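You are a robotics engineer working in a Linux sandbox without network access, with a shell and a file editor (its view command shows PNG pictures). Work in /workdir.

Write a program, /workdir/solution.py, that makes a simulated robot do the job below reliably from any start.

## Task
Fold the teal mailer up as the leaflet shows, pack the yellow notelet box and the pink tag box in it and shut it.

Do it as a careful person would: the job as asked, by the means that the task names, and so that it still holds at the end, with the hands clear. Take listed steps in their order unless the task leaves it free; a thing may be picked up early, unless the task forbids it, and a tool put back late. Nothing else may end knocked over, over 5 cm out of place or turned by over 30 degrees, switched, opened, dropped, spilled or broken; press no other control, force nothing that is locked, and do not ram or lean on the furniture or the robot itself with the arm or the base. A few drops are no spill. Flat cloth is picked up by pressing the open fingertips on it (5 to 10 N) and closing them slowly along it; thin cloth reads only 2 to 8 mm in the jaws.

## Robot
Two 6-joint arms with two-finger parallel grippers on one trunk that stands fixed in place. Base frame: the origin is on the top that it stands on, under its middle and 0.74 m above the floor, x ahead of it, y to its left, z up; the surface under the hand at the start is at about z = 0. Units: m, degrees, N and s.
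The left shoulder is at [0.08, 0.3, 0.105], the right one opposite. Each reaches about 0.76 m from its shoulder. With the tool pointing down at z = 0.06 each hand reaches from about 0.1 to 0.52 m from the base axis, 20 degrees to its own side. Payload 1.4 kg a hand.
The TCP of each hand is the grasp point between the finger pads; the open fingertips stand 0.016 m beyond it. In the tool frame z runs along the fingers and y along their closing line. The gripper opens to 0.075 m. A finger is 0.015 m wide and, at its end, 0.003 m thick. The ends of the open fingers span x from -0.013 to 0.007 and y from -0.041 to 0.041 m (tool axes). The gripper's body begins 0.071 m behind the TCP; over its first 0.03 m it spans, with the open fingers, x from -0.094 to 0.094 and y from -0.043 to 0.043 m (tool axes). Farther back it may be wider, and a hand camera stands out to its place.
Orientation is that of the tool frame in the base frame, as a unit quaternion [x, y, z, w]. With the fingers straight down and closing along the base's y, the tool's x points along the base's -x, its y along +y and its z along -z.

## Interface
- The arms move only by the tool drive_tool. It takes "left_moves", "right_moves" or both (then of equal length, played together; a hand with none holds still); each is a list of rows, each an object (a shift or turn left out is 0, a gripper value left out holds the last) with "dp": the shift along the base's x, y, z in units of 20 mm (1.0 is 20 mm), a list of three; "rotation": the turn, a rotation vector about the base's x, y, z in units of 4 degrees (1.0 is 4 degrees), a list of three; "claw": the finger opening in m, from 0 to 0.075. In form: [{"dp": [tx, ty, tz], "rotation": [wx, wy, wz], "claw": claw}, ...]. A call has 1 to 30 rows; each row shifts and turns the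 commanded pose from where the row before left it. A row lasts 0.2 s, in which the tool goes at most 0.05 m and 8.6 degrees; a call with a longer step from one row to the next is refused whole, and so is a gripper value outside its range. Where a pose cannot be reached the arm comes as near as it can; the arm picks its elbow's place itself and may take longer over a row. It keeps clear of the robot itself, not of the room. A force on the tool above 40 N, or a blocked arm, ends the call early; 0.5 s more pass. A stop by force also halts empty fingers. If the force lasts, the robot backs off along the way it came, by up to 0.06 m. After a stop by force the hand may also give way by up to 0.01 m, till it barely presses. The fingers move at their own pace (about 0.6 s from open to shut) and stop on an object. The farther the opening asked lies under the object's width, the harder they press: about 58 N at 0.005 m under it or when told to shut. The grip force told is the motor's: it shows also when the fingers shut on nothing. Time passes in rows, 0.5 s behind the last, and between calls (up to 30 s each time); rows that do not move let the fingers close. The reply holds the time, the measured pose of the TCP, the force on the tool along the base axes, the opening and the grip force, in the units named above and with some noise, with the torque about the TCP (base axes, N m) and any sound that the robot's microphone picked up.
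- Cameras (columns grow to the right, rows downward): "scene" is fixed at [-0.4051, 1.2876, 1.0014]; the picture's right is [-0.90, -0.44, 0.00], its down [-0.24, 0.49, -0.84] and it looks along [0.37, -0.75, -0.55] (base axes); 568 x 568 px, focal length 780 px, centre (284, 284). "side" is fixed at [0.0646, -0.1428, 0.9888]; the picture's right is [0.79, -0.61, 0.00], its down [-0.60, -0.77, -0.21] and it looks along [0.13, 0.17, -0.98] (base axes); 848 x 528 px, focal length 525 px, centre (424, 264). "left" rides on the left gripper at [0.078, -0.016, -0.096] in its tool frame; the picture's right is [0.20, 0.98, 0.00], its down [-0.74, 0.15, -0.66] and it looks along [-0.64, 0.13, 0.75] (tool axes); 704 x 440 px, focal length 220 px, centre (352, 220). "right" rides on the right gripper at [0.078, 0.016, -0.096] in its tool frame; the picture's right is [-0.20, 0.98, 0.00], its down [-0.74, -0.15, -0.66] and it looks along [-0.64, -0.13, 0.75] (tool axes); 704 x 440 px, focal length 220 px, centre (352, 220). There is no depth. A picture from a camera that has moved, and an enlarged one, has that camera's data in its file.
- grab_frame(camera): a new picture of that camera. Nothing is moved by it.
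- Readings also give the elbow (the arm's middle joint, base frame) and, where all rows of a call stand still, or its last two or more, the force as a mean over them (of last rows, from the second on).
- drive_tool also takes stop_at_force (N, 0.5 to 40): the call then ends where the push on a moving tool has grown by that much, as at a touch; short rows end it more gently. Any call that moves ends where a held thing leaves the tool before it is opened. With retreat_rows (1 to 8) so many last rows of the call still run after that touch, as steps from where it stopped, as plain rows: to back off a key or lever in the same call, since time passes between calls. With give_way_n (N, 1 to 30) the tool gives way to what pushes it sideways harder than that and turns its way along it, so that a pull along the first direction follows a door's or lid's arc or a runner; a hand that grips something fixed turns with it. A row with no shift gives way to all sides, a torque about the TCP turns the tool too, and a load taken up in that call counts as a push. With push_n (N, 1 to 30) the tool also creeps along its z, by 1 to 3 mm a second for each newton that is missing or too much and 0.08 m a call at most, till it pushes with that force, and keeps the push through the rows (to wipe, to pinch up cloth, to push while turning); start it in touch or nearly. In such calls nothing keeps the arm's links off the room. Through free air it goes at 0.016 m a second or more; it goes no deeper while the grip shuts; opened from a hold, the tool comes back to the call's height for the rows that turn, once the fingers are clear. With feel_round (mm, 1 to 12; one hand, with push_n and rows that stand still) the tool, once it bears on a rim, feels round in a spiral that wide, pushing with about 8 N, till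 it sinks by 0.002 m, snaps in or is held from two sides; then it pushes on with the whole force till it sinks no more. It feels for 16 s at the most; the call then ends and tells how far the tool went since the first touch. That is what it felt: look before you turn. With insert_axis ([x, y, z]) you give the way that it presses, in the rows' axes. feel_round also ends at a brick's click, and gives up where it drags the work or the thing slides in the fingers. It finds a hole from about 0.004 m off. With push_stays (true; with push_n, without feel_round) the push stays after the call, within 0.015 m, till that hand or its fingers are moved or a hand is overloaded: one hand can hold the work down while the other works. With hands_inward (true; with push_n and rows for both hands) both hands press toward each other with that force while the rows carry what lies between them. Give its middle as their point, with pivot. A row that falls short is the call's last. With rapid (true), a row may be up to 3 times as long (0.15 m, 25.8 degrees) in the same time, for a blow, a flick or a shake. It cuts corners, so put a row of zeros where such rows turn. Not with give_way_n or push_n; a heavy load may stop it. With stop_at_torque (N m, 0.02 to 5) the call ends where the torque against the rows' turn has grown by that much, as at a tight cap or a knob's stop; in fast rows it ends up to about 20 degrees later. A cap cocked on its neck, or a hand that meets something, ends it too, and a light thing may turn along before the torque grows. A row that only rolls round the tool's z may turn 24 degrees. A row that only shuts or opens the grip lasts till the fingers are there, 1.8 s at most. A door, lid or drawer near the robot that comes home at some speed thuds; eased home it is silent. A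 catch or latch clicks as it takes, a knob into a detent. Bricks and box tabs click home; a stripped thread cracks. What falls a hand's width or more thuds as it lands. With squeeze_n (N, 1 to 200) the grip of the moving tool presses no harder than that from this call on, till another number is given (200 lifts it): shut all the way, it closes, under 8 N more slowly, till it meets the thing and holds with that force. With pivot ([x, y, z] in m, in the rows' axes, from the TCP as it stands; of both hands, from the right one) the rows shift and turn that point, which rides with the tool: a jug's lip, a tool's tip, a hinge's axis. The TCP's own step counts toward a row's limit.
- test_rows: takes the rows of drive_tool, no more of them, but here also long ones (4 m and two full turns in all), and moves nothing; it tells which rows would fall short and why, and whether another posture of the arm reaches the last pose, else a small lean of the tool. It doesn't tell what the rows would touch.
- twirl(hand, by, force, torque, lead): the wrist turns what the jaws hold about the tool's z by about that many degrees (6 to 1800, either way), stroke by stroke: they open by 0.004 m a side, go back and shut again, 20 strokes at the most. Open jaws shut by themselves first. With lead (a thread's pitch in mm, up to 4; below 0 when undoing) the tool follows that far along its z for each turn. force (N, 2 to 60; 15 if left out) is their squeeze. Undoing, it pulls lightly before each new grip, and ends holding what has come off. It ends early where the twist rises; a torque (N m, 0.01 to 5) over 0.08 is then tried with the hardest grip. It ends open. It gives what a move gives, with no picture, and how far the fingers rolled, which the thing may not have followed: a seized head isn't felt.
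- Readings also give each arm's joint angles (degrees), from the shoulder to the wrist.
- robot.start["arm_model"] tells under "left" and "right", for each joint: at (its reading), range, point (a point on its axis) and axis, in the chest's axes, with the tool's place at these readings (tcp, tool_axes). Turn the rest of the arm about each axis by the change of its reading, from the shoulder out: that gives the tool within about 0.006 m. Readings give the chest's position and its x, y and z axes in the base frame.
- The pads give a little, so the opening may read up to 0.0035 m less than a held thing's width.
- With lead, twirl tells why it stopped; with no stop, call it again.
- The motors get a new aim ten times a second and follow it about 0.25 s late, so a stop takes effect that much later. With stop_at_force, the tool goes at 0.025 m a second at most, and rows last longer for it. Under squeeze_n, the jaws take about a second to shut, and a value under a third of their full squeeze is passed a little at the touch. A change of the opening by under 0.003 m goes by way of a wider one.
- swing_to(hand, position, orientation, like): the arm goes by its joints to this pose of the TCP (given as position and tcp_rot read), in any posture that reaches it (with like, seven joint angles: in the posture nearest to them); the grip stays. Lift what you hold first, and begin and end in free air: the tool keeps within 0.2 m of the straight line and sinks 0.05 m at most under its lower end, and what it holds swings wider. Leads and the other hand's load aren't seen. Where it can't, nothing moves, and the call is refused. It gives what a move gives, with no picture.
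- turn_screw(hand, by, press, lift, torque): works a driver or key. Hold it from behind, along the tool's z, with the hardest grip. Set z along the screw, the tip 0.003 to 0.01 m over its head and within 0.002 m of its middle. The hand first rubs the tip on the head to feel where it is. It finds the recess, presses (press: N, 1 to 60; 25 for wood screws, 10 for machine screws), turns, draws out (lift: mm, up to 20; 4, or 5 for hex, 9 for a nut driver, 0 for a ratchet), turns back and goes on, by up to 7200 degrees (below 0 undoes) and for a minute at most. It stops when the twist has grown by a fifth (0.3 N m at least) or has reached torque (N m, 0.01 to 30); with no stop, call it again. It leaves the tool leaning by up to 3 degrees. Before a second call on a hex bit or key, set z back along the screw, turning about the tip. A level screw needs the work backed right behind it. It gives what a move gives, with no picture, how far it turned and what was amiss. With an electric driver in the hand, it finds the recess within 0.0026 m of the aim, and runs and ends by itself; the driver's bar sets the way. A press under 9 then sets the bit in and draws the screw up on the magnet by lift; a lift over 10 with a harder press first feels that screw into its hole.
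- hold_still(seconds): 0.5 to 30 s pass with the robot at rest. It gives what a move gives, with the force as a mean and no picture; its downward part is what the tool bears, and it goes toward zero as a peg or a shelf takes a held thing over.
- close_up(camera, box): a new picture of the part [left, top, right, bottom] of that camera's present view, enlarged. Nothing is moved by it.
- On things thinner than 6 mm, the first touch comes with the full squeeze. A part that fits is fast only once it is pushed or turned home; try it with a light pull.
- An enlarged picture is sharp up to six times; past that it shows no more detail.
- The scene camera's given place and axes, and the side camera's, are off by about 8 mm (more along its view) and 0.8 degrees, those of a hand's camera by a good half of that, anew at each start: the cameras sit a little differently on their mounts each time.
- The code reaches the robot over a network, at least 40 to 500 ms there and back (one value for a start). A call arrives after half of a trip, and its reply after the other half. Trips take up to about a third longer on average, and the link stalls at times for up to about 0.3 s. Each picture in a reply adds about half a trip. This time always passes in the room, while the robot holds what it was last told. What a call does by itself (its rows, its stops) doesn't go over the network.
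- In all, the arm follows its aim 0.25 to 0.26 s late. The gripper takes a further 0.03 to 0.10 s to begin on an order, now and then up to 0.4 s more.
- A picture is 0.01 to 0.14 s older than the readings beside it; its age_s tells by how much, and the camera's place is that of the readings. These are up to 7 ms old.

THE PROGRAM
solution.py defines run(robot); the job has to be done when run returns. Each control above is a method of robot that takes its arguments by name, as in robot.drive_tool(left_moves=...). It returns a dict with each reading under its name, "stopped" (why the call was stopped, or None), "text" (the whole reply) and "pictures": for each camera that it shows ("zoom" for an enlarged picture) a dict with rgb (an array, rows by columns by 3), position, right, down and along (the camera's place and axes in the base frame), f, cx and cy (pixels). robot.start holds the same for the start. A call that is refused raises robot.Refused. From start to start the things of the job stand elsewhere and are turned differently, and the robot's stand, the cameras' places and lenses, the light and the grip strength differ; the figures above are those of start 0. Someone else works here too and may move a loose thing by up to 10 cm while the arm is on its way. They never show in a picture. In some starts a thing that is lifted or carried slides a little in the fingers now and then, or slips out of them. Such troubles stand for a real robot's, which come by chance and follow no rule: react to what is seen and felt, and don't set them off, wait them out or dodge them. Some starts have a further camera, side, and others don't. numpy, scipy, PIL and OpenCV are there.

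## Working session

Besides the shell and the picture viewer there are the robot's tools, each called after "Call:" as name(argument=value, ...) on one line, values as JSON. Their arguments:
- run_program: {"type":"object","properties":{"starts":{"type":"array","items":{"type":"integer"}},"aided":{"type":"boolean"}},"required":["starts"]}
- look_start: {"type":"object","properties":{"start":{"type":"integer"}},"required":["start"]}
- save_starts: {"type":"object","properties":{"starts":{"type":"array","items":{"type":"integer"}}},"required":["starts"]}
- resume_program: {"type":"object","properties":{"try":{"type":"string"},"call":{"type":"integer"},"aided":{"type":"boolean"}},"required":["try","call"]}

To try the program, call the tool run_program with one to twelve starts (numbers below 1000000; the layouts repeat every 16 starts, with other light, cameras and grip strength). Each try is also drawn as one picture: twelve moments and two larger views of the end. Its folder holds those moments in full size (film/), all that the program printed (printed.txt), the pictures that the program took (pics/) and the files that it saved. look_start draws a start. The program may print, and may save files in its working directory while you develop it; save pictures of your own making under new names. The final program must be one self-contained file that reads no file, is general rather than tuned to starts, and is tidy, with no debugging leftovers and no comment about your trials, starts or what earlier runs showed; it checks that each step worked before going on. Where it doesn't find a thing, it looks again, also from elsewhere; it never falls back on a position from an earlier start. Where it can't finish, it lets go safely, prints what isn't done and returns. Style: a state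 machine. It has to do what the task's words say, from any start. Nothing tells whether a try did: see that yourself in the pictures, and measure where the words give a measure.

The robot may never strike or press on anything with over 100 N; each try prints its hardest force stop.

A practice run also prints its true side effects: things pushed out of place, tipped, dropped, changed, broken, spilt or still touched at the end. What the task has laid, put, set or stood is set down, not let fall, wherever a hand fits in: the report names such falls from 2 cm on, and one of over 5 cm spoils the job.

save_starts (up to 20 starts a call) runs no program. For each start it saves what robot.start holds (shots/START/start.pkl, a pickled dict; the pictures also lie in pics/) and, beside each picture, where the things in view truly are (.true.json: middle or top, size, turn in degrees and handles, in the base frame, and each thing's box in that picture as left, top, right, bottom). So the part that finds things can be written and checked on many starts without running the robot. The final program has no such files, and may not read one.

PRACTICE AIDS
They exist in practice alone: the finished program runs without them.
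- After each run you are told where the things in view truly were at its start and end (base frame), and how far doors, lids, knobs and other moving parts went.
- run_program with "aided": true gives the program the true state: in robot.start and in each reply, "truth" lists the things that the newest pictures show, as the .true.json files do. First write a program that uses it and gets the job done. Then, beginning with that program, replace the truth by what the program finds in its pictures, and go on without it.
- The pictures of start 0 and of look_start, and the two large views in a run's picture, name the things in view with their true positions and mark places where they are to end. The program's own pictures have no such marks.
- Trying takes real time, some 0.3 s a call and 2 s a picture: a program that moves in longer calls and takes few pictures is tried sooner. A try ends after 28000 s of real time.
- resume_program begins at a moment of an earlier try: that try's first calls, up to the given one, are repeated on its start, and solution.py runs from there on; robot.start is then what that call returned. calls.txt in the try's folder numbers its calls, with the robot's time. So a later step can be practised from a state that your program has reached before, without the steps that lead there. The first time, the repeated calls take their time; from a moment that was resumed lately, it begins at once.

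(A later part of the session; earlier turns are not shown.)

View /workdir/v/leaf.png

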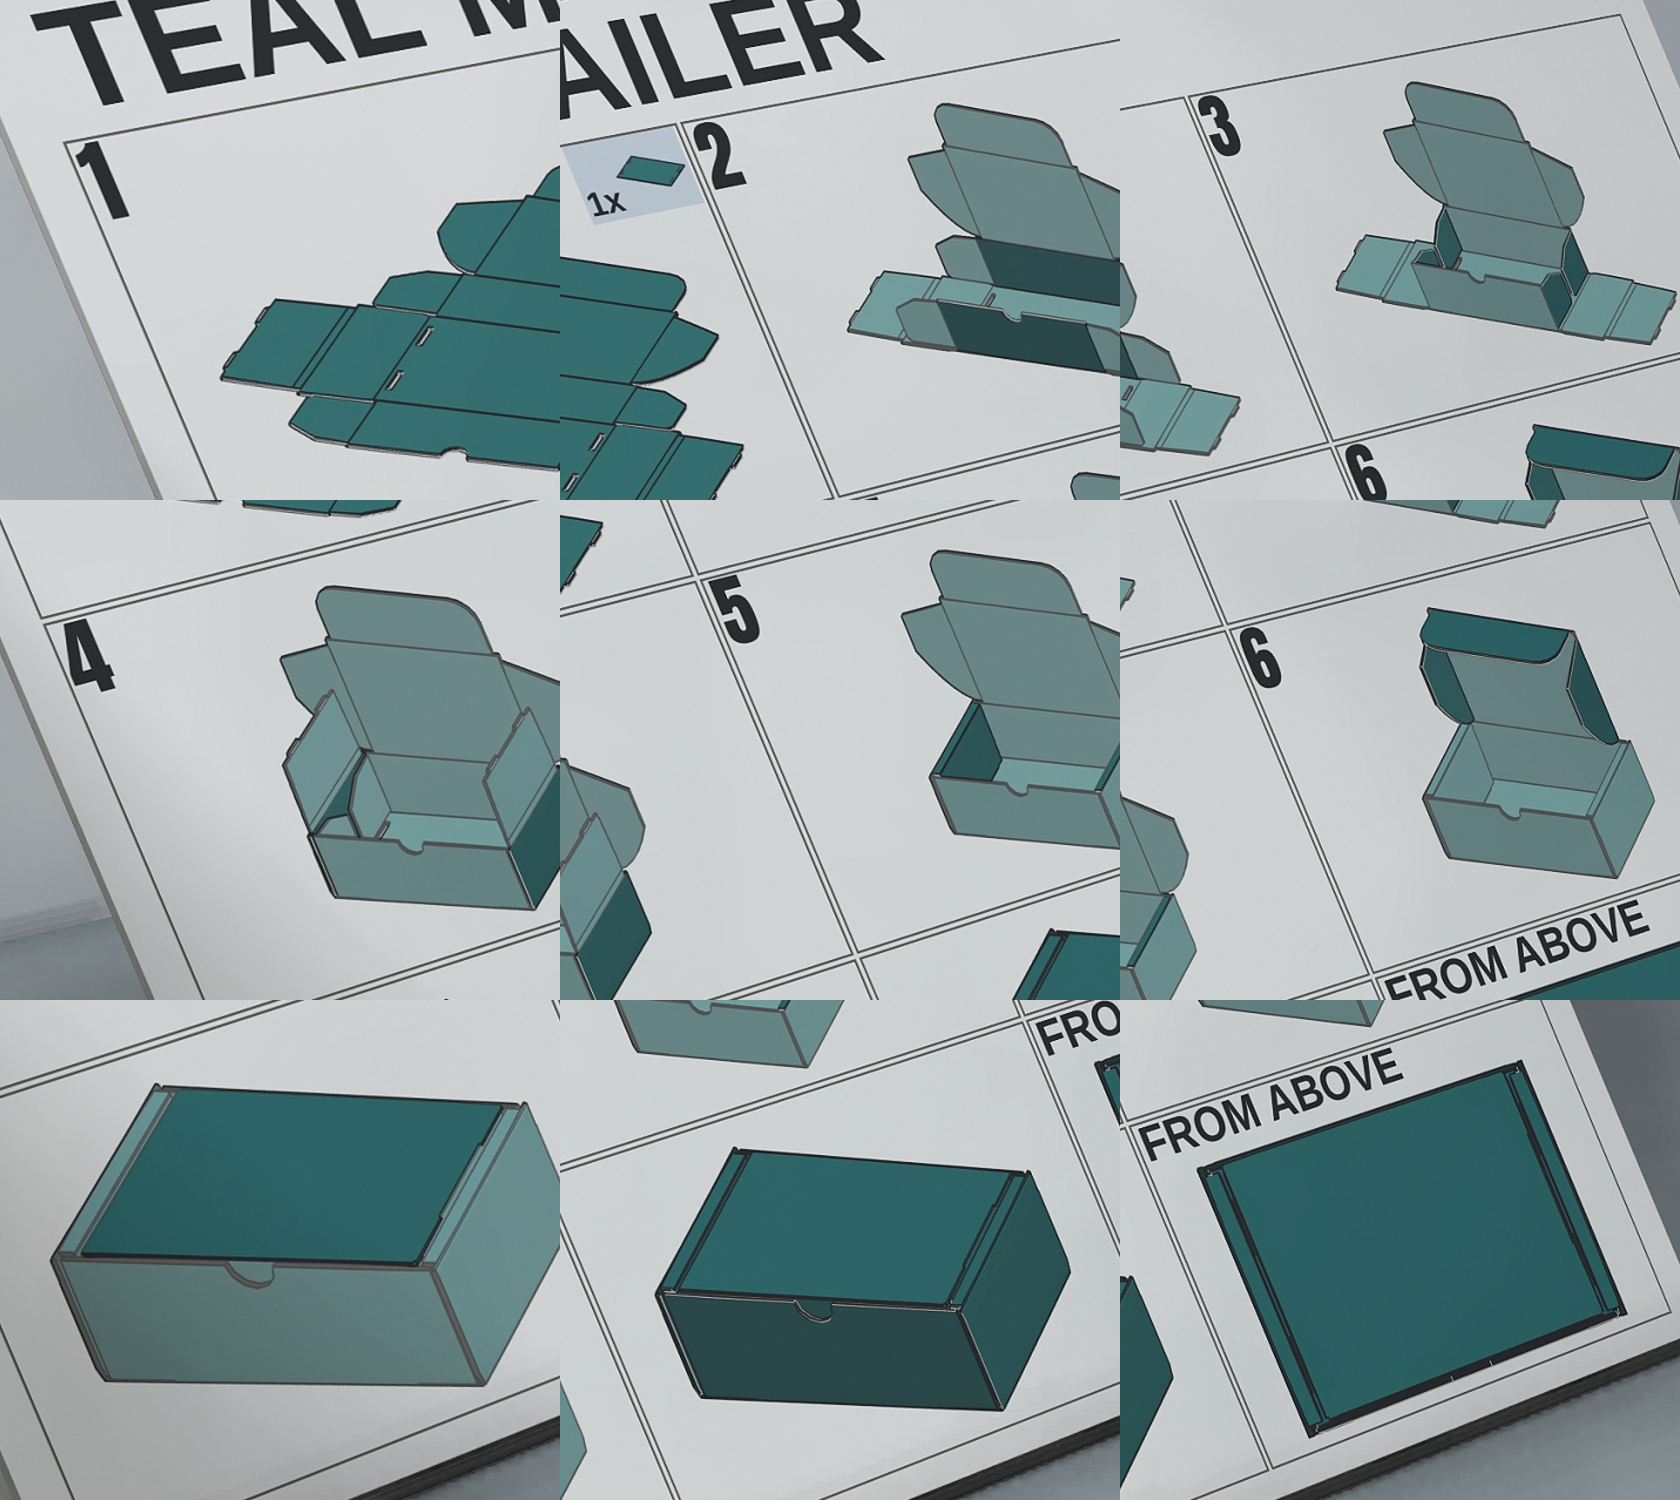

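```bash
cd /workdir; cat > geo.py <<'EOF'
import json,glob,numpy as np
from collections import defaultdict
acc=defaultdict(lambda:defaultdict(list))
for s in range(16):
    T={}
    for f in glob.glob(f'shots/{s}/pics/*.true.json'):
        for t in json.load(open(f))['things']: T[t['name']]=t
    m=T['teal mailer']; c=np.array(m['centre'])
    l=np.array(T['teal mailer left inner wall']['centre'] if 'teal mailer left inner wall' in T else c);r=np.array(T['teal mailer right inner wall']['centre'] if 'teal mailer right inner wall' in T else c)
    u=(r-l);u/=np.linalg.norm(u)  # toward right
    v=np.array([-u[1],u[0],0])
    R=np.array([u,v,[0,0,1]])
    lf=T.get('mailer leaflet')
    print(s,'c',c[:2],'yaw %.1f'%np.degrees(np.arctan2(u[1],u[0])), 'leaf',lf and (lf['centre'][:2],lf['yaw']), 'leaf in mailer', lf and np.round(R@(np.array(lf['centre'])-c),3)[:2],'Y',np.round(R@(np.array(T['yellow notelet box']['centre'])-c),3)[:2],'P',np.round(R@(np.array(T['pink tag box']['centre'])-c),3)[:2])
    for n,t in T.items():
        if n.startswith('teal mailer'):
            for k in ('centre','pivot','top'):
                if k in t: acc[n][k].append(R@(np.array(t[k])-c))
            if 'handles' in t: acc[n]['handle'].append(R@(np.array(t['handles'][0])-c))
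            if 'axis' in t: acc[n]['axis'].append(R@(np.array(t['axis']))/1000)
for n in sorted(acc):
    print(n,{k:np.round(np.mean(v,0)*1000,1).tolist() for k,v in acc[n].items()},len(acc[n]['centre']))
EOF
python3 geo.py
```

```text
0 c [0.135 0.119] yaw -82.4 leaf ([0.577, 0.103], -78.0) leaf in mailer [0.074 0.436] Y [-0.225  0.145] P [0.293 0.034]
1 c [0.165 0.098] yaw -58.1 leaf ([0.549, 0.079], -92.0) leaf in mailer [0.219 0.316] Y [-0.161  0.22 ] P [ 0.26  -0.112]
2 c [0.175 0.094] yaw -117.3 leaf None leaf in mailer None Y [-0.282 -0.175] P [0.246 0.203]
3 c [ 0.145 -0.08 ] yaw -109.3 leaf ([0.546, -0.058], -79.0) leaf in mailer [-0.153  0.371] Y [-0.308 -0.057] P [0.314 0.219]
4 c [ 0.16  -0.071] yaw 88.7 leaf None leaf in mailer None Y [-0.382  0.137] P [0.491 0.045]
5 c [0.251 0.12 ] yaw 87.6 leaf None leaf in mailer None Y [-0.248  0.184] P [0.301 0.12 ]
6 c [0.148 0.029] yaw -101.8 leaf ([0.556, 0.011], -80.0) leaf in mailer [-0.066  0.403] Y [-0.329  0.044] P [0.318 0.157]
7 c [ 0.21  -0.158] yaw 51.1 leaf None leaf in mailer None Y [-0.254 -0.198] P [0.099 0.342]
8 c [ 0.186 -0.114] yaw 111.1 leaf None leaf in mailer None Y [-0.348  0.151] P [ 0.306 -0.155]
9 c [ 0.328 -0.158] yaw 92.1 leaf None leaf in mailer None Y [-0.299  0.23 ] P [0.38 0.04]
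10 c [ 0.437 -0.261] yaw 3.5 leaf ([0.503, 0.178], 8.0) leaf in mailer [0.093 0.434] Y [-0.207  0.094] P [0.351 0.133]
11 c [ 0.135 -0.13 ] yaw -109.8 leaf ([0.538, -0.169], -77.0) leaf in mailer [-0.1    0.392] Y [-0.325  0.036] P [0.354 0.17 ]
12 c [ 0.152 -0.011] yaw -120.5 leaf ([0.563, -0.043], -78.0) leaf in mailer [-0.181  0.37 ] Y [-0.324 -0.103] P [0.166 0.267]
13 c [0.186 0.159] yaw 88.4 leaf None leaf in mailer None Y [-0.233 -0.094] P [0.332 0.192]
14 c [0.238 0.17 ] yaw 83.7 leaf None leaf in mailer None Y [-0.314  0.192] P [0.253 0.127]
15 c [0.217 0.009] yaw 86.7 leaf None leaf in mailer None Y [-0.352 -0.004] P [0.402 0.002]
teal mailer {'centre': [0.0, 0.0, 0.0]} 16
teal mailer back wall {'centre': [0.1, 85.6, 0.0], 'pivot': [0.0, 56.4, 0.0], 'axis': [1.0, -0.0, 0.0]} 11
teal mailer front wall {'centre': [-0.0, -85.2, 0.0], 'pivot': [0.0, -56.8, 0.0], 'axis': [-1.0, -0.0, 0.0]} 8
teal mailer inside {'top': [0.0, 3.9, 1.0]} 0
teal mailer left back ear {'centre': [-109.7, 84.2, 0.0], 'pivot': [-84.9, 86.3, 0.0], 'handle': [-129.3, 80.0, 0.0], 'axis': [-0.0, 1.0, 0.0]} 13
teal mailer left front ear {'centre': [-109.9, -84.3, 0.0], 'pivot': [-85.0, -86.2, 0.0], 'handle': [-129.5, -80.4, 0.0], 'axis': [0.0, 1.0, 0.0]} 12
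teal mailer left inner wall {'centre': [-181.5, -0.2, 0.0], 'pivot': [-153.1, 0.0, 0.0], 'handle': [-202.4, -0.0, 0.0], 'axis': [0.0, 1.0, 0.0]} 14
teal mailer left lid wing {'centre': [-98.2, 170.1, 0.0], 'pivot': [-76.9, 167.7, 0.0], 'handle': [-117.9, 181.9, 0.0], 'axis': [-0.0, 1.0, 0.0]} 9
teal mailer left outer wall {'centre': [-117.6, -0.1, 0.0], 'pivot': [-88.4, -0.1, 0.0], 'axis': [-0.0, 1.0, 0.0]} 14
teal mailer left wall top {'centre': [-149.9, -0.2, 0.0], 'pivot': [-146.3, -0.2, 0.0], 'axis': [-0.0, 1.0, 0.0]} 14
teal mailer lid {'centre': [0.2, 169.3, 0.0], 'pivot': [0.2, 114.3, 0.0], 'axis': [1.0, 0.0, 0.0]} 8
teal mailer right back ear {'centre': [109.8, 84.0, 0.0], 'pivot': [84.9, 86.3, 0.0], 'handle': [129.3, 80.2, 0.0], 'axis': [-0.0, -1.0, 0.0]} 13
teal mailer right front ear {'centre': [110.0, -84.3, 0.0], 'pivot': [85.0, -86.3, 0.0], 'handle': [129.4, -80.5, 0.0], 'axis': [0.0, -1.0, 0.0]} 8
teal mailer right inner wall {'centre': [181.6, -0.2, 0.0], 'pivot': [153.1, -0.1, 0.0], 'handle': [202.4, 0.0, 0.0], 'axis': [0.0, -1.0, 0.0]} 14
teal mailer right lid wing {'centre': [98.3, 170.3, 0.0], 'pivot': [77.1, 167.7, 0.0], 'handle': [118.0, 182.2, 0.0], 'axis': [-0.0, -1.0, 0.0]} 9
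teal mailer right outer wall {'centre': [117.4, 0.1, 0.0], 'pivot': [88.3, -0.1, 0.0], 'axis': [-0.0, -1.0, 0.0]} 10
teal mailer right wall top {'centre': [149.7, 0.0, 0.0], 'pivot': [146.5, -0.1, 0.0], 'axis': [-0.0, -1.0, 0.0]} 9
teal mailer tuck flap {'centre': [-0.1, 249.4, 0.0], 'pivot': [0.0, 224.1, 0.0], 'handle': [0.1, 267.1, 0.0], 'axis': [1.0, -0.0, 0.0]} 6
```

```bash
cd /workdir; python3 -c "
import pickle
for s in range(16):
    S=pickle.load(open(f'shots/{s}/start.pkl','rb'))
    print(s,S['left_position'],S['left_tcp_rot'],S['right_position'],S['right_tcp_rot'],S['pictures']['left']['f'],S['pictures']['left']['rgb'].shape,S['pictures']['right']['f'])
"
cat > solution.py <<'EOF'
import time, os, numpy as np
def zoom(robot, cam, P, half):
    c = robot.start["pictures"][cam]
    d = np.array(P) - c["position"]
    z = d @ c["along"]; u = c["cx"] + c["f"] * (d @ c["right"]) / z; v = c["cy"] + c["f"] * (d @ c["down"]) / z
    h = c["f"] * half / z
    return robot.close_up(camera=cam, box=[int(u - h), int(v - h), int(u + h), int(v + h)])
def run(robot):
    print(os.getcwd(), os.listdir('.'), os.path.exists('/workdir/geo.py'))
    print([a for a in dir(robot) if not a.startswith('__')])
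    t = time.time()
    r = robot.drive_tool(left_moves=[{"dp": [-0.6, -1.0, 0]}] * 10)
    print(time.time() - t, r["pictures"].keys(), r.keys()); print(r["text"])
    for k in range(4):
        t = time.time()
        zoom(robot, "side", np.array(r["left_position"]) + [0, 0, 0.05], 0.1)
        print('zoom', time.time() - t)
        r = robot.drive_tool(left_moves=[{"rotation": [0, 0, -45 / 4 / 6 * (1 if k < 2 else -1)], "claw": 0.075 if k < 1 else 0.0}] * 6)
        print(r["left_position"], r["left_tcp_rot"], r["left_joint angles"])
    print(robot.test_rows(left_moves=[{"dp": [20, 0, 0]}]))
EOF
```

```text
0 [0.394, 0.2931, 0.1176] [-0.003, 1.0, -0.007, -0.011] [0.3977, -0.2936, 0.1215] [0.003, 1.0, 0.007, -0.01] 220.0 (440, 704, 3) 220.0
1 [0.398, 0.2937, 0.1133] [-0.004, 1.0, -0.007, -0.004] [0.3982, -0.2933, 0.1216] [0.004, 1.0, 0.007, -0.01] 220.0 (440, 704, 3) 220.0
2 [0.0878, 0.6439, 0.108] [-0.011, 1.0, -0.006, -0.004] [0.3979, -0.293, 0.1216] [0.004, 1.0, 0.008, -0.009] 220.0 (440, 704, 3) 220.0
3 [0.398, 0.2927, 0.1125] [-0.004, 1.0, -0.007, -0.004] [0.1923, -0.6265, 0.1162] [0.009, 1.0, 0.002, -0.006] 220.0 (440, 704, 3) 220.0
4 [0.272, 0.4686, 0.123] [-0.01, 1.0, 0.004, 0.003] [0.3978, -0.2944, 0.1238] [0.003, 1.0, 0.005, -0.006] 220.0 (440, 704, 3) 220.0
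5 [0.0676, 0.5707, 0.0976] [-0.01, 1.0, -0.007, -0.003] [0.3984, -0.2951, 0.1214] [-0.004, 1.0, 0.005, -0.01] 220.0 (440, 704, 3) 220.0
6 [0.3985, 0.2933, 0.1103] [-0.004, 1.0, -0.009, -0.003] [0.398, -0.2945, 0.121] [0.004, 1.0, 0.005, -0.011] 220.0 (440, 704, 3) 220.0
7 [0.3971, 0.2937, 0.1127] [-0.002, 1.0, -0.006, -0.006] [0.3988, -0.2935, 0.1214] [-0.003, 1.0, 0.008, -0.008] 220.0 (440, 704, 3) 220.0
8 [0.3987, 0.2924, 0.1136] [-0.003, 1.0, -0.008, -0.003] [0.3991, -0.2938, 0.1217] [0.003, 1.0, 0.006, -0.007] 220.0 (440, 704, 3) 220.0
9 [0.3971, 0.2927, 0.1124] [-0.004, 1.0, -0.007, -0.006] [0.3986, -0.2941, 0.1214] [0.005, 1.0, 0.007, -0.009] 220.0 (440, 704, 3) 220.0
10 [0.3978, 0.2944, 0.1141] [0.0, 1.0, -0.005, -0.003] [0.399, -0.2944, 0.1214] [0.003, 1.0, 0.005, -0.007] 220.0 (440, 704, 3) 220.0
11 [0.3971, 0.2929, 0.1121] [-0.004, 1.0, -0.008, -0.006] [0.3983, -0.2943, 0.1209] [0.003, 1.0, 0.005, -0.01] 220.0 (440, 704, 3) 220.0
12 [0.3986, 0.2934, 0.1127] [-0.003, 1.0, -0.006, -0.003] [0.399, -0.2936, 0.1214] [0.004, 1.0, 0.005, -0.009] 220.0 (440, 704, 3) 220.0
13 [0.3971, 0.2929, 0.1126] [-0.004, 1.0, -0.007, -0.005] [0.3983, -0.2938, 0.1216] [0.004, 1.0, 0.008, -0.009] 220.0 (440, 704, 3) 220.0
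14 [0.0685, 0.6636, 0.106] [-0.01, 1.0, 0.004, 0.0] [0.3982, -0.2949, 0.122] [0.004, 1.0, 0.005, -0.01] 220.0 (440, 704, 3) 220.0
15 [0.246, 0.4871, 0.1127] [-0.008, 1.0, -0.001, -0.008] [0.3978, -0.2941, 0.1212] [0.004, 1.0, 0.005, -0.01] 220.0 (440, 704, 3) 220.0
```

Call:
run_program(starts=[1], aided=true)

```text
start 1: the program ran to its end; ended at 11 s after 10 calls; force stops 0; side effects: none; picture: runs/003_start1/film.png
truly, at the start (base frame, m): teal mailer middle [0.165, 0.098, 0.002], turned -58.0 degrees; yellow notelet box middle [0.267, 0.351, 0.009], turned 154.0 degrees; teal mailer inside top [0.168, 0.1, 0.003], turned -58.0 degrees; pink tag box middle [0.207, -0.182, 0.009], turned -28.0 degrees; teal mailer tuck flap middle [0.376, 0.231, 0.002], turned to -0.0 degrees (shut 90.0, open 0.0); teal mailer lid middle [0.308, 0.188, 0.002], turned to -0.0 degrees (shut 90.0, open 0.0); teal mailer left lid wing middle [0.257, 0.272, 0.002], turned to 0.0 degrees (shut 90.0, open 0.0); teal mailer right lid wing middle [0.361, 0.105, 0.002], turned to 0.0 degrees (shut 90.0, open 0.0); teal mailer back wall middle [0.237, 0.144, 0.002], turned to -0.0 degrees (shut 90.0, open 0.0); teal mailer left back ear middle [0.178, 0.236, 0.002], turned to 0.0 degrees (shut 90.0, open 0.0); mailer leaflet middle [0.549, 0.079, 0.133], turned -92.0 degrees; teal mailer right back ear middle [0.294, 0.05, 0.002], turned to 0.0 degrees (shut 90.0, open 0.0); teal mailer right inner wall middle [0.261, -0.056, 0.002], turned to 0.0 degrees (shut 90.0, open 0.0); teal mailer right wall top middle [0.244, -0.029, 0.002], turned to 0.0 degrees (shut 90.0, open 0.0); teal mailer left outer wall middle [0.102, 0.198, 0.002], turned to -0.0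 degrees (shut 90.0, open 0.0); teal mailer left wall top middle [0.085, 0.225, 0.002], turned to 0.0 degrees (shut 90.0, open 0.0)
truly, at the end (base frame, m): teal mailer middle [0.165, 0.098, 0.002], turned -58.0 degrees; yellow notelet box middle [0.267, 0.351, 0.009], turned 154.0 degrees; teal mailer inside top [0.168, 0.1, 0.003], turned -58.0 degrees; pink tag box middle [0.207, -0.182, 0.009], turned -28.0 degrees; teal mailer right back ear middle [0.294, 0.05, 0.002], turned to 0.0 degrees (shut 90.0, open 0.0); teal mailer back wall middle [0.237, 0.144, 0.002], turned to -0.0 degrees (shut 90.0, open 0.0); teal mailer right lid wing middle [0.361, 0.105, 0.002], turned to 0.0 degrees (shut 90.0, open 0.0); teal mailer lid middle [0.308, 0.188, 0.002], turned to -0.0 degrees (shut 90.0, open 0.0); teal mailer right outer wall middle [0.227, -0.002, 0.002], turned to -0.0 degrees (shut 90.0, open 0.0); teal mailer right wall top middle [0.244, -0.029, 0.002], turned to 0.0 degrees (shut 90.0, open 0.0); teal mailer right inner wall middle [0.261, -0.056, 0.002], turned to 0.0 degrees (shut 90.0, open 0.0); teal mailer tuck flap middle [0.376, 0.231, 0.002], turned to -0.0 degrees (shut 90.0, open 0.0); teal mailer left back ear middle [0.178, 0.236, 0.002], turned to 0.0 degrees (shut 90.0, open 0.0); teal mailer left lid wing middle [0.257, 0.272, 0.002], turned to 0.0 degrees (shut 90.0, open 0.0); teal mailer right front ear middle [0.152, -0.04, 0.002], turned to -0.0 degrees (shut 90.0, open 0.0); teal mailer front wall middle [0.093, 0.053, 0.002], turned to 0.0 degrees (shut 90.0, open 0.0)
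truly, parts that move: teal mailer tuck flap turns from 90 (shut) to 0 (open) degrees: -0 at the start, -0 to -0 on the way, -0 at the end; teal mailer lid turns from 90 (shut) to 0 (open) degrees: -0 at the start, -0 to -0 on the way, -0 at the end; teal mailer left lid wing turns from 90 (shut) to 0 (open) degrees: 0 at the start, 0 to 0 on the way, 0 at the end; teal mailer right lid wing turns from 90 (shut) to 0 (open) degrees: 0 at the start, 0 to 0 on the way, 0 at the end; teal mailer back wall turns from 90 (shut) to 0 (open) degrees: -0 at the start, -0 to -0 on the way, -0 at the end; teal mailer left back ear turns from 90 (shut) to 0 (open) degrees: 0 at the start, 0 to 0 on the way, 0 at the end; teal mailer right back ear turns from 90 (shut) to 0 (open) degrees: 0 at the start, 0 to 0 on the way, 0 at the end; teal mailer right inner wall turns from 90 (shut) to 0 (open) degrees: 0 at the start, 0 to 0 on the way, 0 at the end
back ear', 'centre': [0.294, 0.05, 0.002], 'handles': [[0.302, 0.031, 0.002]], 'moves': 'turns', 'axis': [-0.85, -0.53, 0.0], 'pivot': [0.283, 0.072, 0.002], 'now': 0.0, 'shut_open': [90.0, 0.0]}, {'name': 'teal mailer back wall', 'centre': [0.237, 0.144, 0.002], 'moves': 'turns', 'axis': [0.53, -0.85, 0.0], 'pivot': [0.213, 0.128, 0.002], 'now': -0.0, 'shut_open': [90.0, 0.0]}, {'name': 'teal mailer right lid wing', 'centre': [0.361, 0.105, 0.002], 'handles': [[0.382, 0.095, 0.002]], 'moves': 'turns', 'axis': [-0.85, -0.53, 0.0], 'pivot': [0.348, 0.122, 0.002], 'now': 0.0, 'shut_open': [90.0, 0.0]}, {'name': 'teal mailer lid', 'centre': [0.308, 0.188, 0.002], 'moves': 'turns', 'axis': [0.53, -0.85, 0.0], 'pivot': [0.262, 0.159, 0.002], 'now': -0.0, 'shut_open': [90.0, 0.0]}, {'name': 'teal mailer right outer wall', 'centre': [0.227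, -0.002, 0.002], 'moves': 'turns', 'axis': [-0.85, -0.53, 0.0], 'pivot': [0.212, 0.023, 0.002], 'now': -0.0, 'shut_open': [90.0, 0.0]}, {'name': 'teal mailer right wall top', 'centre': [0.244, -0.029, 0.002], 'moves': 'turns', 'axis': [-0.85, -0.53, 0.0], 'pivot': [0.242, -0.026, 0.002], 'now': 0.0, 'shut_open': [90.0, 0.0]}, {'name': 'teal mailer right inner wall', 'centre': [0.261, -0.056, 0.002], 'handles': [[0.272, -0.073, 0.002]], 'moves': 'turns', 'axis': [-0.85, -0.53, 0.0], 'pivot': [0.246, -0.032, 0.002], 'now': 0.0, 'shut_open': [90.0, 0.0]}, {'name': 'teal mailer tuck flap', 'centre': [0.376, 0.231, 0.002], 'handles': [[0.391, 0.24, 0.002]], 'moves': 'turns', 'axis': [0.53, -0.85, 0.0], 'pivot': [0.355, 0.217, 0.002], 'now': -0.0, 'shut_open': [90.0, 0.0]}, {'name': 'teal mailer left back ear', 'centre': [0.178, 0.236, 0.002], 'handles': [[0.164, 0.25, 0.002]], 'moves': 'turns', 'axis': [0.85, 0.53, 0.0], 'pivot': [0.193, 0.216, 0.002], 'now': 0.0, 'shut_open': [90.0, 0.0]}, {'name': 'teal mailer left lid wing', 'centre': [0.257, 0.272, 0.002], 'handles': [[0.256, 0.295, 0.002]], 'moves': 'turns', 'axis': [0.85, 0.53, 0.0], 'pivot': [0.266, 0.252, 0.002], 'now': 0.0, 'shut_open': [90.0, 0.0]}, {'name': 'teal mailer right front ear', 'centre': [0.152, -0.04, 0.002], 'handles': [[0.166, -0.054, 0.002]], 'moves': 'turns', 'axis': [-0.85, -0.53, 0.0], 'pivot': [0.137, -0.02, 0.002], 'now': -0.0, 'shut_open': [90.0, 0.0]}, {'name': 'teal mailer front wall', 'centre': [0.093, 0.053, 0.002], 'moves': 'turns', 'axis': [-0.53, 0.85, 0.0], 'pivot': [0.117, 0.068, 0.002], 'now': 0.0, 'shut_open': [90.0, 0.0]}], 'pictures': {}}
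```

```bash
cd /workdir; cut -c1-400 runs/003_start1/printed.txt; ls runs/003_start1/pics | tr '\n' ' '; python3 -c "
from PIL import Image
import glob
fs=sorted(glob.glob('runs/003_start1/pics/*zoom*.png'))
W=Image.new('RGB',(1056,1056))
for k,f in enumerate(fs):
    im=Image.open(f).convert('RGB').crop((160,0,688,528))
    W.paste(im,((k%2)*528,(k//2)*528))
W.save('v/a.png')
"
```

```text
/workdir/runs/003_start1 ['.link', 'solution.py', 'printed.txt', 'pics'] True
['Refused', '_answer', '_n', 'start']
1.983365774154663 dict_keys([]) dict_keys(['stopped', 'text', 'clock', 'left_position', 'left_tcp_rot', 'left_contact_force', 'left_torque', 'left_grip_width', 'left_grasp_force', 'left_joint angles', 'left_elbow', 'right_position', 'right_tcp_rot', 'right_contact_force', 'right_torque', 'right_grip_width', 'right_grasp_force', 'right_joint angles', 'right_elbow', "left joints allow a turn about t
clock: 2.6
left_position: [0.2769, 0.0965, 0.1106]
left_tcp_rot: [0.009, 1.0, -0.002, -0.016]
left_contact_force: [1.6, -0.8, 0.2]
left_torque: [0.03, 0.01, -0.03]
left_grip_width: 0.075
left_grasp_force: 0.1
left_joint angles: [37.4, 14.2, 0.0, 92.3, 74.8, 88.6, 36.3]
left_elbow: [0.1262, 0.2482, 0.3613]
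right_position: [0.3983, -0.293, 0.1215]
right_tcp_rot: [0.003, 1.0, 0.007, -0.01]
right_contact_force: [-0.3, 0.5, 0.2]
right_torque: [-0.04, 0.02, 0.01]
right_grip_width: 0.0753
right_grasp_force: 0.0
right_joint angles: [0.7, 25.9, 0.0, 73.7, 81.5, 89.2, 1.0]
right_elbow: [0.1943, -0.2973, 0.3426]
left joints allow a turn about the tool's z of: [160.0, -80.0]
chest position: [-0.0, 0.0, 0.105]
chest axes: [[1.0, 0.0, 0.0], [0.0, 1.0, 0.0], [0.0, 0.0, 1.0]]
zoom 1.4980542659759521
[0.2758, 0.0939, 0.1138] [0.358, 0.934, -0.01, -0.005] [42.8, 15.5, 0.0, 89.5, 75.0, 88.7, 0.8]
zoom 1.2533066272735596
[0.28, 0.0903, 0.1101] [0.688, 0.725, -0.007, -0.01] [48.3, 15.3, 0.0, 90.6, 75.1, 89.0, -38.7]
zoom 1.5189311504364014
[0.2756, 0.0945, 0.1136] [0.402, 0.916, -0.008, -0.004] [43.7, 15.5, 0.0, 89.5, 75.2, 89.0, -3.7]
zoom 1.2786471843719482
[0.2779, 0.094, 0.1099] [0.021, 1.0, -0.001, -0.015] [37.9, 14.9, 0.0, 91.5, 75.0, 89.0, 35.5]
{'stopped': None, 'text': 'left hand would fall short: row 1 (row 1: joint 4 at its end (1 is at the shoulder); short by 0.268 m and 0.0 degrees; no clear posture reaches the last pose from here)', 'left hand would fall short': 'row 1 (row 1: joint 4 at its end (1 is at the shoulder); short by 0.268 m and 0.0 degrees; no clear posture reaches the last pose from here)', 'truth': [{'name': 'teal mai
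000_left.json 000_left.png 000_right.json 000_right.png 000_scene.json 000_scene.png 000_side.json 000_side.png 002_zoom.json 002_zoom.png 004_zoom.json 004_zoom.png 007_zoom.json 007_zoom.png 009_zoom.json 009_zoom.png 
```

View /workdir/v/a.png

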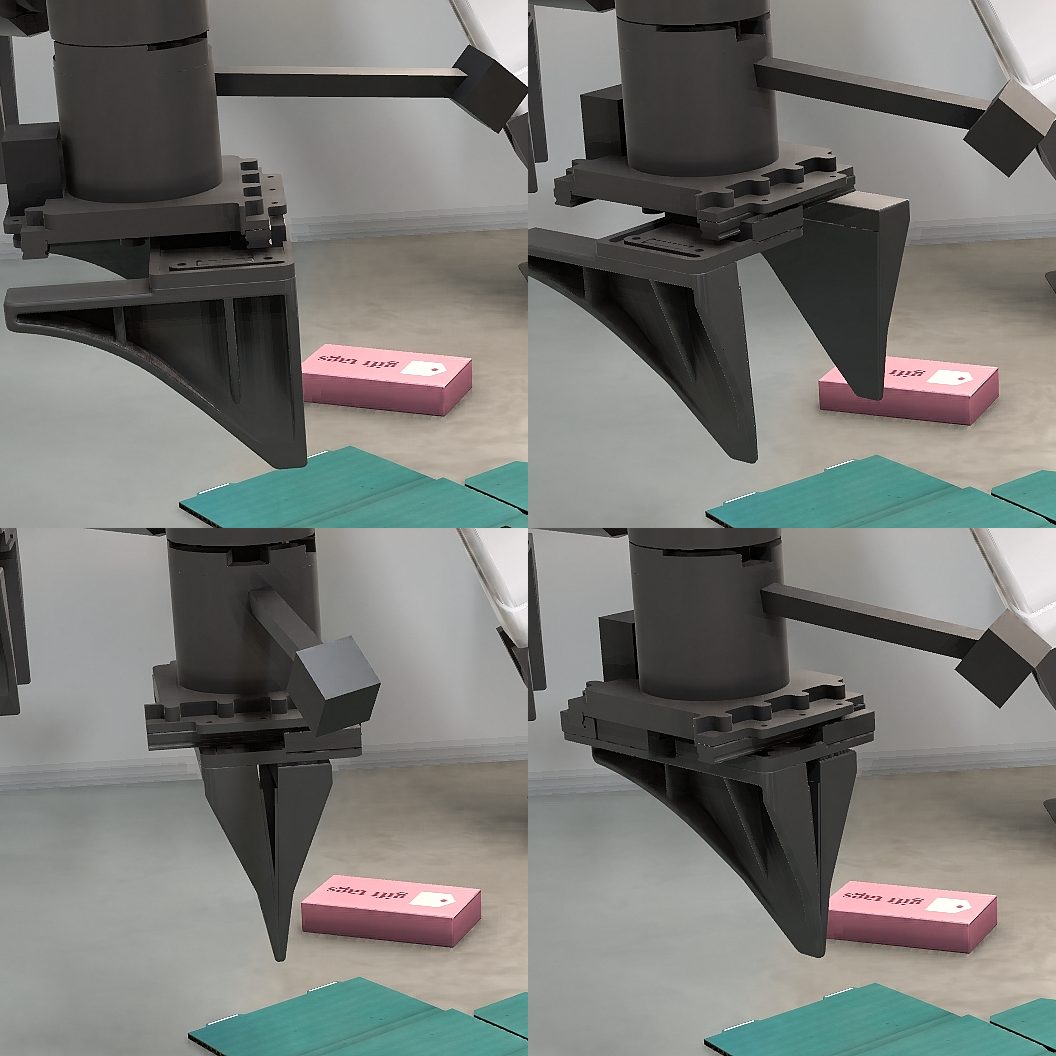

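```bash
cd /workdir
cat > dev.py <<'EOF'
import numpy as np, pickle, time
from scipy.spatial.transform import Rotation as Rot
def T_of(p, q):
    T = np.eye(4); T[:3,:3] = Rot.from_quat(q).as_matrix(); T[:3,3] = p; return T
def rv(v): return Rot.from_rotvec(v).as_matrix()
def logR(R): return Rot.from_matrix(R).as_rotvec()
DOWN = np.diag([-1.,1,-1])
def Rz(d): return rv([0,0,np.radians(d)])
def Rx(d): return rv([np.radians(d),0,0])
def Ry(d): return rv([0,np.radians(d),0])
def pose(p,R):
    T=np.eye(4);T[:3,:3]=R;T[:3,3]=p;return T
class Dev:
    def __init__(s, robot):
        s.r = robot; s.last = robot.start; s.log = []
        s.cmd = {h: s.meas(h) for h in ('left','right')}
        s.log.append(('start', {k:v for k,v in robot.start.items() if k!='pictures'}))
    def meas(s,h): return T_of(s.last[h+'_position'], s.last[h+'_tcp_rot'])
    def rec(s,tag,r,extra=None):
        d={k:v for k,v in r.items() if k!='pictures'}
        d['cams']={c:{a:b for a,b in p.items() if a!='rgb'} for c,p in r.get('pictures',{}).items()}
        d['cmd']={h:T.copy() for h,T in s.cmd.items()}; d['extra']=extra; d['n']=len(s.log)
        s.log.append((tag,d))
    def save(s): pickle.dump(s.log,open('log.pkl','wb'))
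    def go(s, speed=0.03, turn=7, claw={}, still=0, **kw):
        goals={h:kw.pop(h) for h in ('left','right') if h in kw}
        n=1;D={}
        for h,T in goals.items():
            dp=T[:3,3]-s.cmd[h][:3,3]; dr=np.degrees(logR(T[:3,:3]@s.cmd[h][:3,:3].T)); D[h]=(dp,dr)
            n=max(n,int(np.ceil(np.linalg.norm(dp)/speed)),int(np.ceil(np.linalg.norm(dr)/turn)))
        rows={}
        for h,(dp,dr) in D.items():
            row={'dp':(dp/n/0.02).tolist(),'rotation':(dr/n/4).tolist()}
            if h in claw: row['claw']=claw[h]
            rows[h]=[row]*n+[{'dp':[0,0,0]}]*still; s.cmd[h]=goals[h].copy()
        for i in range(0,n+still,30):
            s.last=s.r.drive_tool(**{h+'_moves':v[i:i+30] for h,v in rows.items()},**kw)
            s.rec('move',s.last)
            if s.last['stopped']: print('stopped',s.last['stopped']); break
        return s.last
    def pic(s,cam):
        r=s.r.grab_frame(camera=cam); s.rec('pic',r); return r['pictures'][cam]
    def zoom(s,cam,P,half):
        c=s.r.start['pictures'][cam]; d=np.array(P)-c['position']
        z=d@c['along']; u=c['cx']+c['f']*(d@c['right'])/z; v=c['cy']+c['f']*(d@c['down'])/z; h=c['f']*half/z
        H,W=c['rgb'].shape[:2]
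        r=s.r.close_up(camera=cam,box=[max(0,int(u-h)),max(0,int(v-h)),min(W,int(u+h)),min(H,int(v+h))]); s.rec('zoom',r); return r['pictures']['zoom']
EOF
cat > solution.py <<'EOF'
import sys; sys.path.insert(0,'/workdir')
from dev import *
def run(robot):
    d=Dev(robot)
    c=np.array([0.135,0.119,0]); R=Rz(-82.4)
    d.zoom('side',c+R@[0,0.08,0],0.26)
    for uv in [(0.13,0),(0.08,0.1),(0.06,0.22),(0.06,-0.07)]:
        d.zoom('side',c+R@[uv[0],uv[1],0],0.095)
    rng=np.random.default_rng(0)
    for h,sg in (('left',1),('right',-1)):
        home=d.cmd[h].copy()
        for k in range(14):
            uv=rng.uniform([-0.1,-0.0],[0.15,0.15])
            p=c+R@[uv[0],uv[1],0]+[0,0,rng.uniform(0.04,0.12)]
            az=np.degrees(np.arctan2(p[1]-sg*0.3,p[0]-0.06))
            Rt=Rz(az)@Ry(-rng.uniform(-10,45))@Rx(rng.uniform(-25,25))@Rz(rng.uniform(-60,60))@DOWN
            d.go(**{h:pose(p,Rt)},claw={h:0.0 if k%2 else 0.075})
            d.pic(h)
        d.go(**{h:home})
    d.save()
EOF
```

```text
(no output)
```

Call:
run_program(starts=[0], aided=true)

```text
start 0: the program ran to its end; ended at 69 s after 63 calls; force stops 1, the hardest at 40 N; side effects: none; picture: runs/004_start0/film.png
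truly, at the start (base frame, m): teal mailer middle [0.135, 0.119, 0.002], turned -82.0 degrees; yellow notelet box middle [0.249, 0.361, 0.009], turned -37.0 degrees; teal mailer inside top [0.139, 0.12, 0.003], turned -82.0 degrees; pink tag box middle [0.207, -0.167, 0.009], turned -45.0 degrees; teal mailer left lid wing middle [0.291, 0.239, 0.002], turned to 0.0 degrees (shut 90.0, open 0.0); teal mailer tuck flap middle [0.382, 0.152, 0.002], turned to -0.0 degrees (shut 90.0, open 0.0); teal mailer lid middle [0.303, 0.141, 0.002], turned to -0.0 degrees (shut 90.0, open 0.0); teal mailer left back ear middle [0.204, 0.239, 0.002], turned to 0.0 degrees (shut 90.0, open 0.0); mailer leaflet middle [0.577, 0.103, 0.133], turned -78.0 degrees; teal mailer back wall middle [0.22, 0.13, 0.002], turned to -0.0 degrees (shut 90.0, open 0.0); teal mailer right lid wing middle [0.317, 0.044, 0.002], turned to 0.0 degrees (shut 90.0, open 0.0); teal mailer left wall top middle [0.115, 0.268, 0.002], turned to 0.0 degrees (shut 90.0, open 0.0); teal mailer left outer wall middle [0.119, 0.236, 0.002], turned to -0.0 degrees (shut 90.0, open 0.0); teal mailer left inner wall middle [0.111, 0.299, 0.002], turned to 0.0 degrees (shut 90.0, open 0.0); teal mailer right back ear middle [0.233, 0.021, 0.002], turned to 0.0 degrees (shut 90.0, open 0.0); teal mailer right inner wall middle [0.159, -0.061, 0.002], turned to 0.0 degrees (shut 90.0, open 0.0)
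truly, at the end (base frame, m): teal mailer middle [0.135, 0.119, 0.002], turned -82.0 degrees; yellow notelet box middle [0.249, 0.361, 0.009], turned -37.0 degrees; teal mailer inside top [0.139, 0.12, 0.003], turned -82.0 degrees; pink tag box middle [0.206, -0.168, 0.009], turned -44.0 degrees; teal mailer left lid wing middle [0.291, 0.239, 0.002], turned to 0.0 degrees (shut 90.0, open 0.0); teal mailer left back ear middle [0.204, 0.239, 0.002], turned to 0.0 degrees (shut 90.0, open 0.0); teal mailer lid middle [0.303, 0.141, 0.002], turned to -0.0 degrees (shut 90.0, open 0.0); teal mailer tuck flap middle [0.382, 0.152, 0.002], turned to -0.0 degrees (shut 90.0, open 0.0); teal mailer back wall middle [0.22, 0.13, 0.002], turned to -0.0 degrees (shut 90.0, open 0.0); teal mailer left outer wall middle [0.119, 0.236, 0.002], turned to -0.0 degrees (shut 90.0, open 0.0); teal mailer left wall top middle [0.115, 0.268, 0.002], turned to 0.0 degrees (shut 90.0, open 0.0); teal mailer left inner wall middle [0.111, 0.299, 0.002], turned to 0.0 degrees (shut 90.0, open 0.0); teal mailer right lid wing middle [0.317, 0.044, 0.002], turned to 0.0 degrees (shut 90.0, open 0.0); teal mailer right back ear middle [0.233, 0.021, 0.002], turned to 0.0 degrees (shut 90.0, open 0.0); teal mailer left front ear middle [0.037, 0.217, 0.002], turned to -0.0 degrees (shut 90.0, open 0.0); teal mailer front wall middle [0.05, 0.108, 0.002], turned to 0.0 degrees (shut 90.0, open 0.0)
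truly, parts that move: teal mailer left lid wing turns from 90 (shut) to 0 (open) degrees: 0 at the start, 0 to 0 on the way, 0 at the end; teal mailer tuck flap turns from 90 (shut) to 0 (open) degrees: -0 at the start, -0 to -0 on the way, -0 at the end; teal mailer lid turns from 90 (shut) to 0 (open) degrees: -0 at the start, -0 to -0 on the way, -0 at the end; teal mailer left back ear turns from 90 (shut) to 0 (open) degrees: 0 at the start, 0 to 0 on the way, 0 at the end; teal mailer back wall turns from 90 (shut) to 0 (open) degrees: -0 at the start, -0 to -0 on the way, -0 at the end; teal mailer right lid wing turns from 90 (shut) to 0 (open) degrees: 0 at the start, 0 to 0 on the way, 0 at the end; teal mailer left wall top turns from 90 (shut) to 0 (open) degrees: 0 at the start, 0 to 0 on the way, 0 at the end; teal mailer left outer wall turns from 90 (shut) to 0 (open) degrees: -0 at the start, -0 to -0 on the way, -0 at the end
stopped stopped in row 9 (right hand): the force on the tool passed its limit at 40 N (the readings are from after the stop); the commanded pose is now the measured one
```

```bash
cd /workdir; python3 -c "
from PIL import Image
import glob
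fs=sorted(glob.glob('runs/004_start0/pics/*_left.png'))[1:]+sorted(glob.glob('runs/004_start0/pics/*_right.png'))[1:]
print(len(fs))
W=Image.new('RGB',(1408,880))
for k,f in enumerate(fs[:8]+fs[14:22]):
    im=Image.open(f).convert('RGB').resize((352,220))
    W.paste(im,((k%4)*352,(k//4)*220))
W.save('v/a.png')
"; ls runs/004_start0/pics/*zoom.png; python3 -c "
import pickle,numpy as np
from dev import *
L=pickle.load(open('runs/004_start0/log.pkl','rb'))
for tag,d in L[1:]:
    if tag=='move':
        o=''
        for h in ('left','right'):
            T=T_of(d[h+'_position'],d[h+'_tcp_rot']);C=d['cmd'][h]
            if np.linalg.norm(C[:2,3]-[0.396,0.293 if h=='left' else -0.293])>0.01: o+=f'{h} {np.round(C[:3,3]*1000)} err {np.round((T[:3,3]-C[:3,3])*1000,1)} {np.round(np.degrees(logR(T[:3,:3]@C[:3,:3].T)),1)} {d[h+\"_joint angles\"]} {d[h+\"_contact_force\"]}'
        print(d['n'],o,d['stopped'] and 'STOP',[k for k in d if 'short' in k])
"
```

```text
28
runs/004_start0/pics/001_zoom.png
runs/004_start0/pics/002_zoom.png
runs/004_start0/pics/003_zoom.png
runs/004_start0/pics/004_zoom.png
runs/004_start0/pics/005_zoom.png
6 left [183.  66.  43.] err [-3.8  2.4 -1.7] [-0.8  1.4 -1.3] [64.4, 15.1, 0.0, 107.8, 66.3, 103.9, 50.1] [-1.2, 1.9, -0.5] None []
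8 left [250.  82.  83.] err [-2.1  2.4  0. ] [0.1 0.3 2.2] [71.0, -16.2, 0.0, 139.7, 23.9, 120.5, -38.5] [-0.9, -2.2, 0.0] None []
10 left [155.   6.  98.] err [ 8.5 -1.2  0.2] [-1.  -1.7 -1.5] [79.4, 18.8, 0.0, 90.3, 71.8, 109.6, 11.1] [0.7, 2.0, -0.4] None []
12 left [195. 152.  42.] err [-0.   6.2  2.2] [ 2.3  0.2 -0.9] [50.5, 0.5, 0.0, 123.9, 60.9, 99.8, 19.7] [0.6, -0.7, 1.4] None []
14 left [199.  73. 120.] err [-0.2  2.   2.2] [ 0.6  1.1 -0.2] [61.7, -32.0, 0.0, 136.2, 33.4, 100.8, 20.7] [1.4, 0.0, 0.9] None []
16 left [202.  55.  51.] err [-0.5  9.8 -3.6] [1.1 0.7 2.5] [64.2, -12.9, 0.0, 136.3, 28.7, 94.4, -16.7] [0.3, 1.0, -0.5] None []
18 left [270. 115. 115.] err [ 4.5 -5.  -1.1] [-1.4 -1.9 -1. ] [46.7, 1.3, 0.0, 105.4, 61.6, 94.6, -17.1] [-1.6, 1.8, -2.0] None []
20 left [192.  78.  71.] err [ 1.9  4.2 -1.8] [ 2.3 -0.3 -0.3] [44.8, -23.3, 0.0, 141.4, 28.7, 68.9, 1.1] [1.3, -0.7, 2.3] None []
22 left [248. 214. 103.] err [-2.9 -1.7 -6.6] [-1.9  1.   1.6] [44.9, -4.6, 0.0, 119.3, 69.1, 106.5, -30.0] [-0.3, 1.9, -1.6] None []
24 left [155. 138.  76.] err [4.2 6.4 1. ] [1.7 0.2 2.2] [56.5, -47.6, 0.0, 148.1, 47.6, 76.7, -55.0] [1.1, -0.3, 1.0] None []
26 left [165. 122.  47.] err [-6.3 16.2 10.5] [ -2.3 -26.3 -46.4] [55.4, -37.9, 0.0, 147.3, 42.9, 77.6, -34.9] [2.8, 2.1, -2.4] None []
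28 left [268. 187.  69.] err [-106.5  -52.    -9.3] [ -18.8  -26.7 -113.5] [55.1, -37.5, 0.0, 146.8, 42.3, 78.2, -33.5] [1.6, 1.9, -1.9] None []
30 left [278. 128.  80.] err [-111.6  -51.4   -2.8] [   5.3  -45.4 -105.9] [68.5, -38.2, 0.0, 150.2, 23.4, 89.5, -25.4] [0.2, -0.2, 0.7] None []
32 left [222.  -8. 101.] err [-102.5  -52.1   -5.7] [ -25.6  -38.8 -102.9] [74.7, -7.8, 0.0, 128.4, 19.1, 64.6, -57.8] [-0.7, 2.0, -0.4] None []
34  None []
35 right [245. 130.  97.] err [-6.  -8.5 -3.2] [-0.4  2.1 -0.8] [77.3, 19.7, 0.0, 97.2, 26.9, 114.8, -16.7] [-0.7, -3.0, -0.3] None []
37 right [296.   8.  41.] err [ 9.2  0.5 -1.1] [-0.9 -0.8 -3.7] [46.3, 5.9, 0.0, 126.0, 11.9, 65.3, -57.8] [1.9, 1.3, 0.0] None []
39 right [271. 201. 111.] err [-17.7 -42.7  -5.9] [-8.   3.3  3.3] [64.1, 35.5, 0.0, 64.4, 53.6, 88.0, 26.6] [-7.0, -16.5, -0.6] None []
41 right [286.  38.  61.] err [-8.   1.3 -9.7] [-1.   2.4 -1.4] [63.2, 21.6, 0.0, 96.4, 45.0, 93.9, -43.2] [1.6, 2.3, 0.7] None []
43 right [232. 223.  89.] err [  40.9 -135.7  -15.3] [ 12.  -21.9  70.3] [65.3, 38.5, 0.0, 64.4, 66.2, 96.2, -18.4] [-1.8, -4.2, -0.8] None []
45 right [223.  40. 114.] err [  38.7 -136.7  -20.3] [ 14.1 -28.2  65.2] [48.5, 1.3, 0.0, 109.6, 57.7, 88.1, -29.4] [1.8, 1.4, 0.6] None []
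47 right [197. 141. 117.] err [  36.9 -135.5  -22.4] [-12.4 -41.8  57.7] [74.2, -9.8, 0.0, 134.3, 11.3, 109.6, -43.0] [-0.6, 2.0, 0.7] None []
49 right [185.   3.  50.] err [  50.4 -132.3  -11.9] [ 21.4 -28.   62. ] [39.0, -28.3, 0.0, 150.6, 32.3, 67.9, -96.2] [0.2, 0.4, 1.1] None []
51 right [232.  29.  63.] err [  27.3 -149.6  -27.4] [ 29.1 -31.3  53.4] [25.3, -11.9, 0.0, 141.4, 38.6, 49.6, -113.0] [-3.9, -5.7, 6.9] None []
53 right [208. -12.  84.] err [  42.5 -132.8  -14.3] [  6.9 -57.2  49.8] [28.5, -34.6, 0.0, 149.2, 27.7, 62.9, -52.0] [1.6, 0.0, 1.3] None []
55 right [271. 135.  43.] err [   9.7 -212.8    0.8] [  9.9 -13.7  25. ] [39.5, -19.9, 0.0, 155.2, -0.2, 64.7, -80.6] [-1.9, -1.5, 4.8] STOP []
57 right [176. 223.  46.] err [   2.9 -215.    -0.3] [12.5 -9.8 25.5] [75.0, -12.4, 0.0, 145.5, 3.4, 90.5, -51.1] [0.5, -1.9, 0.0] None []
59 right [172. -13. 109.] err [   9.2 -214.8   -5.4] [12.1 -9.2 22.3] [46.7, -36.7, 0.0, 134.4, 68.4, 94.6, -35.8] [-0.3, 0.1, -0.9] None []
61 right [283. 116. 102.] err [  -1.4 -226.3   -5.8] [11.3  1.7 22.2] [46.2, -9.8, 0.0, 121.4, 50.7, 85.0, -78.7] [-1.2, -0.9, -0.8] None []
63  None []
```

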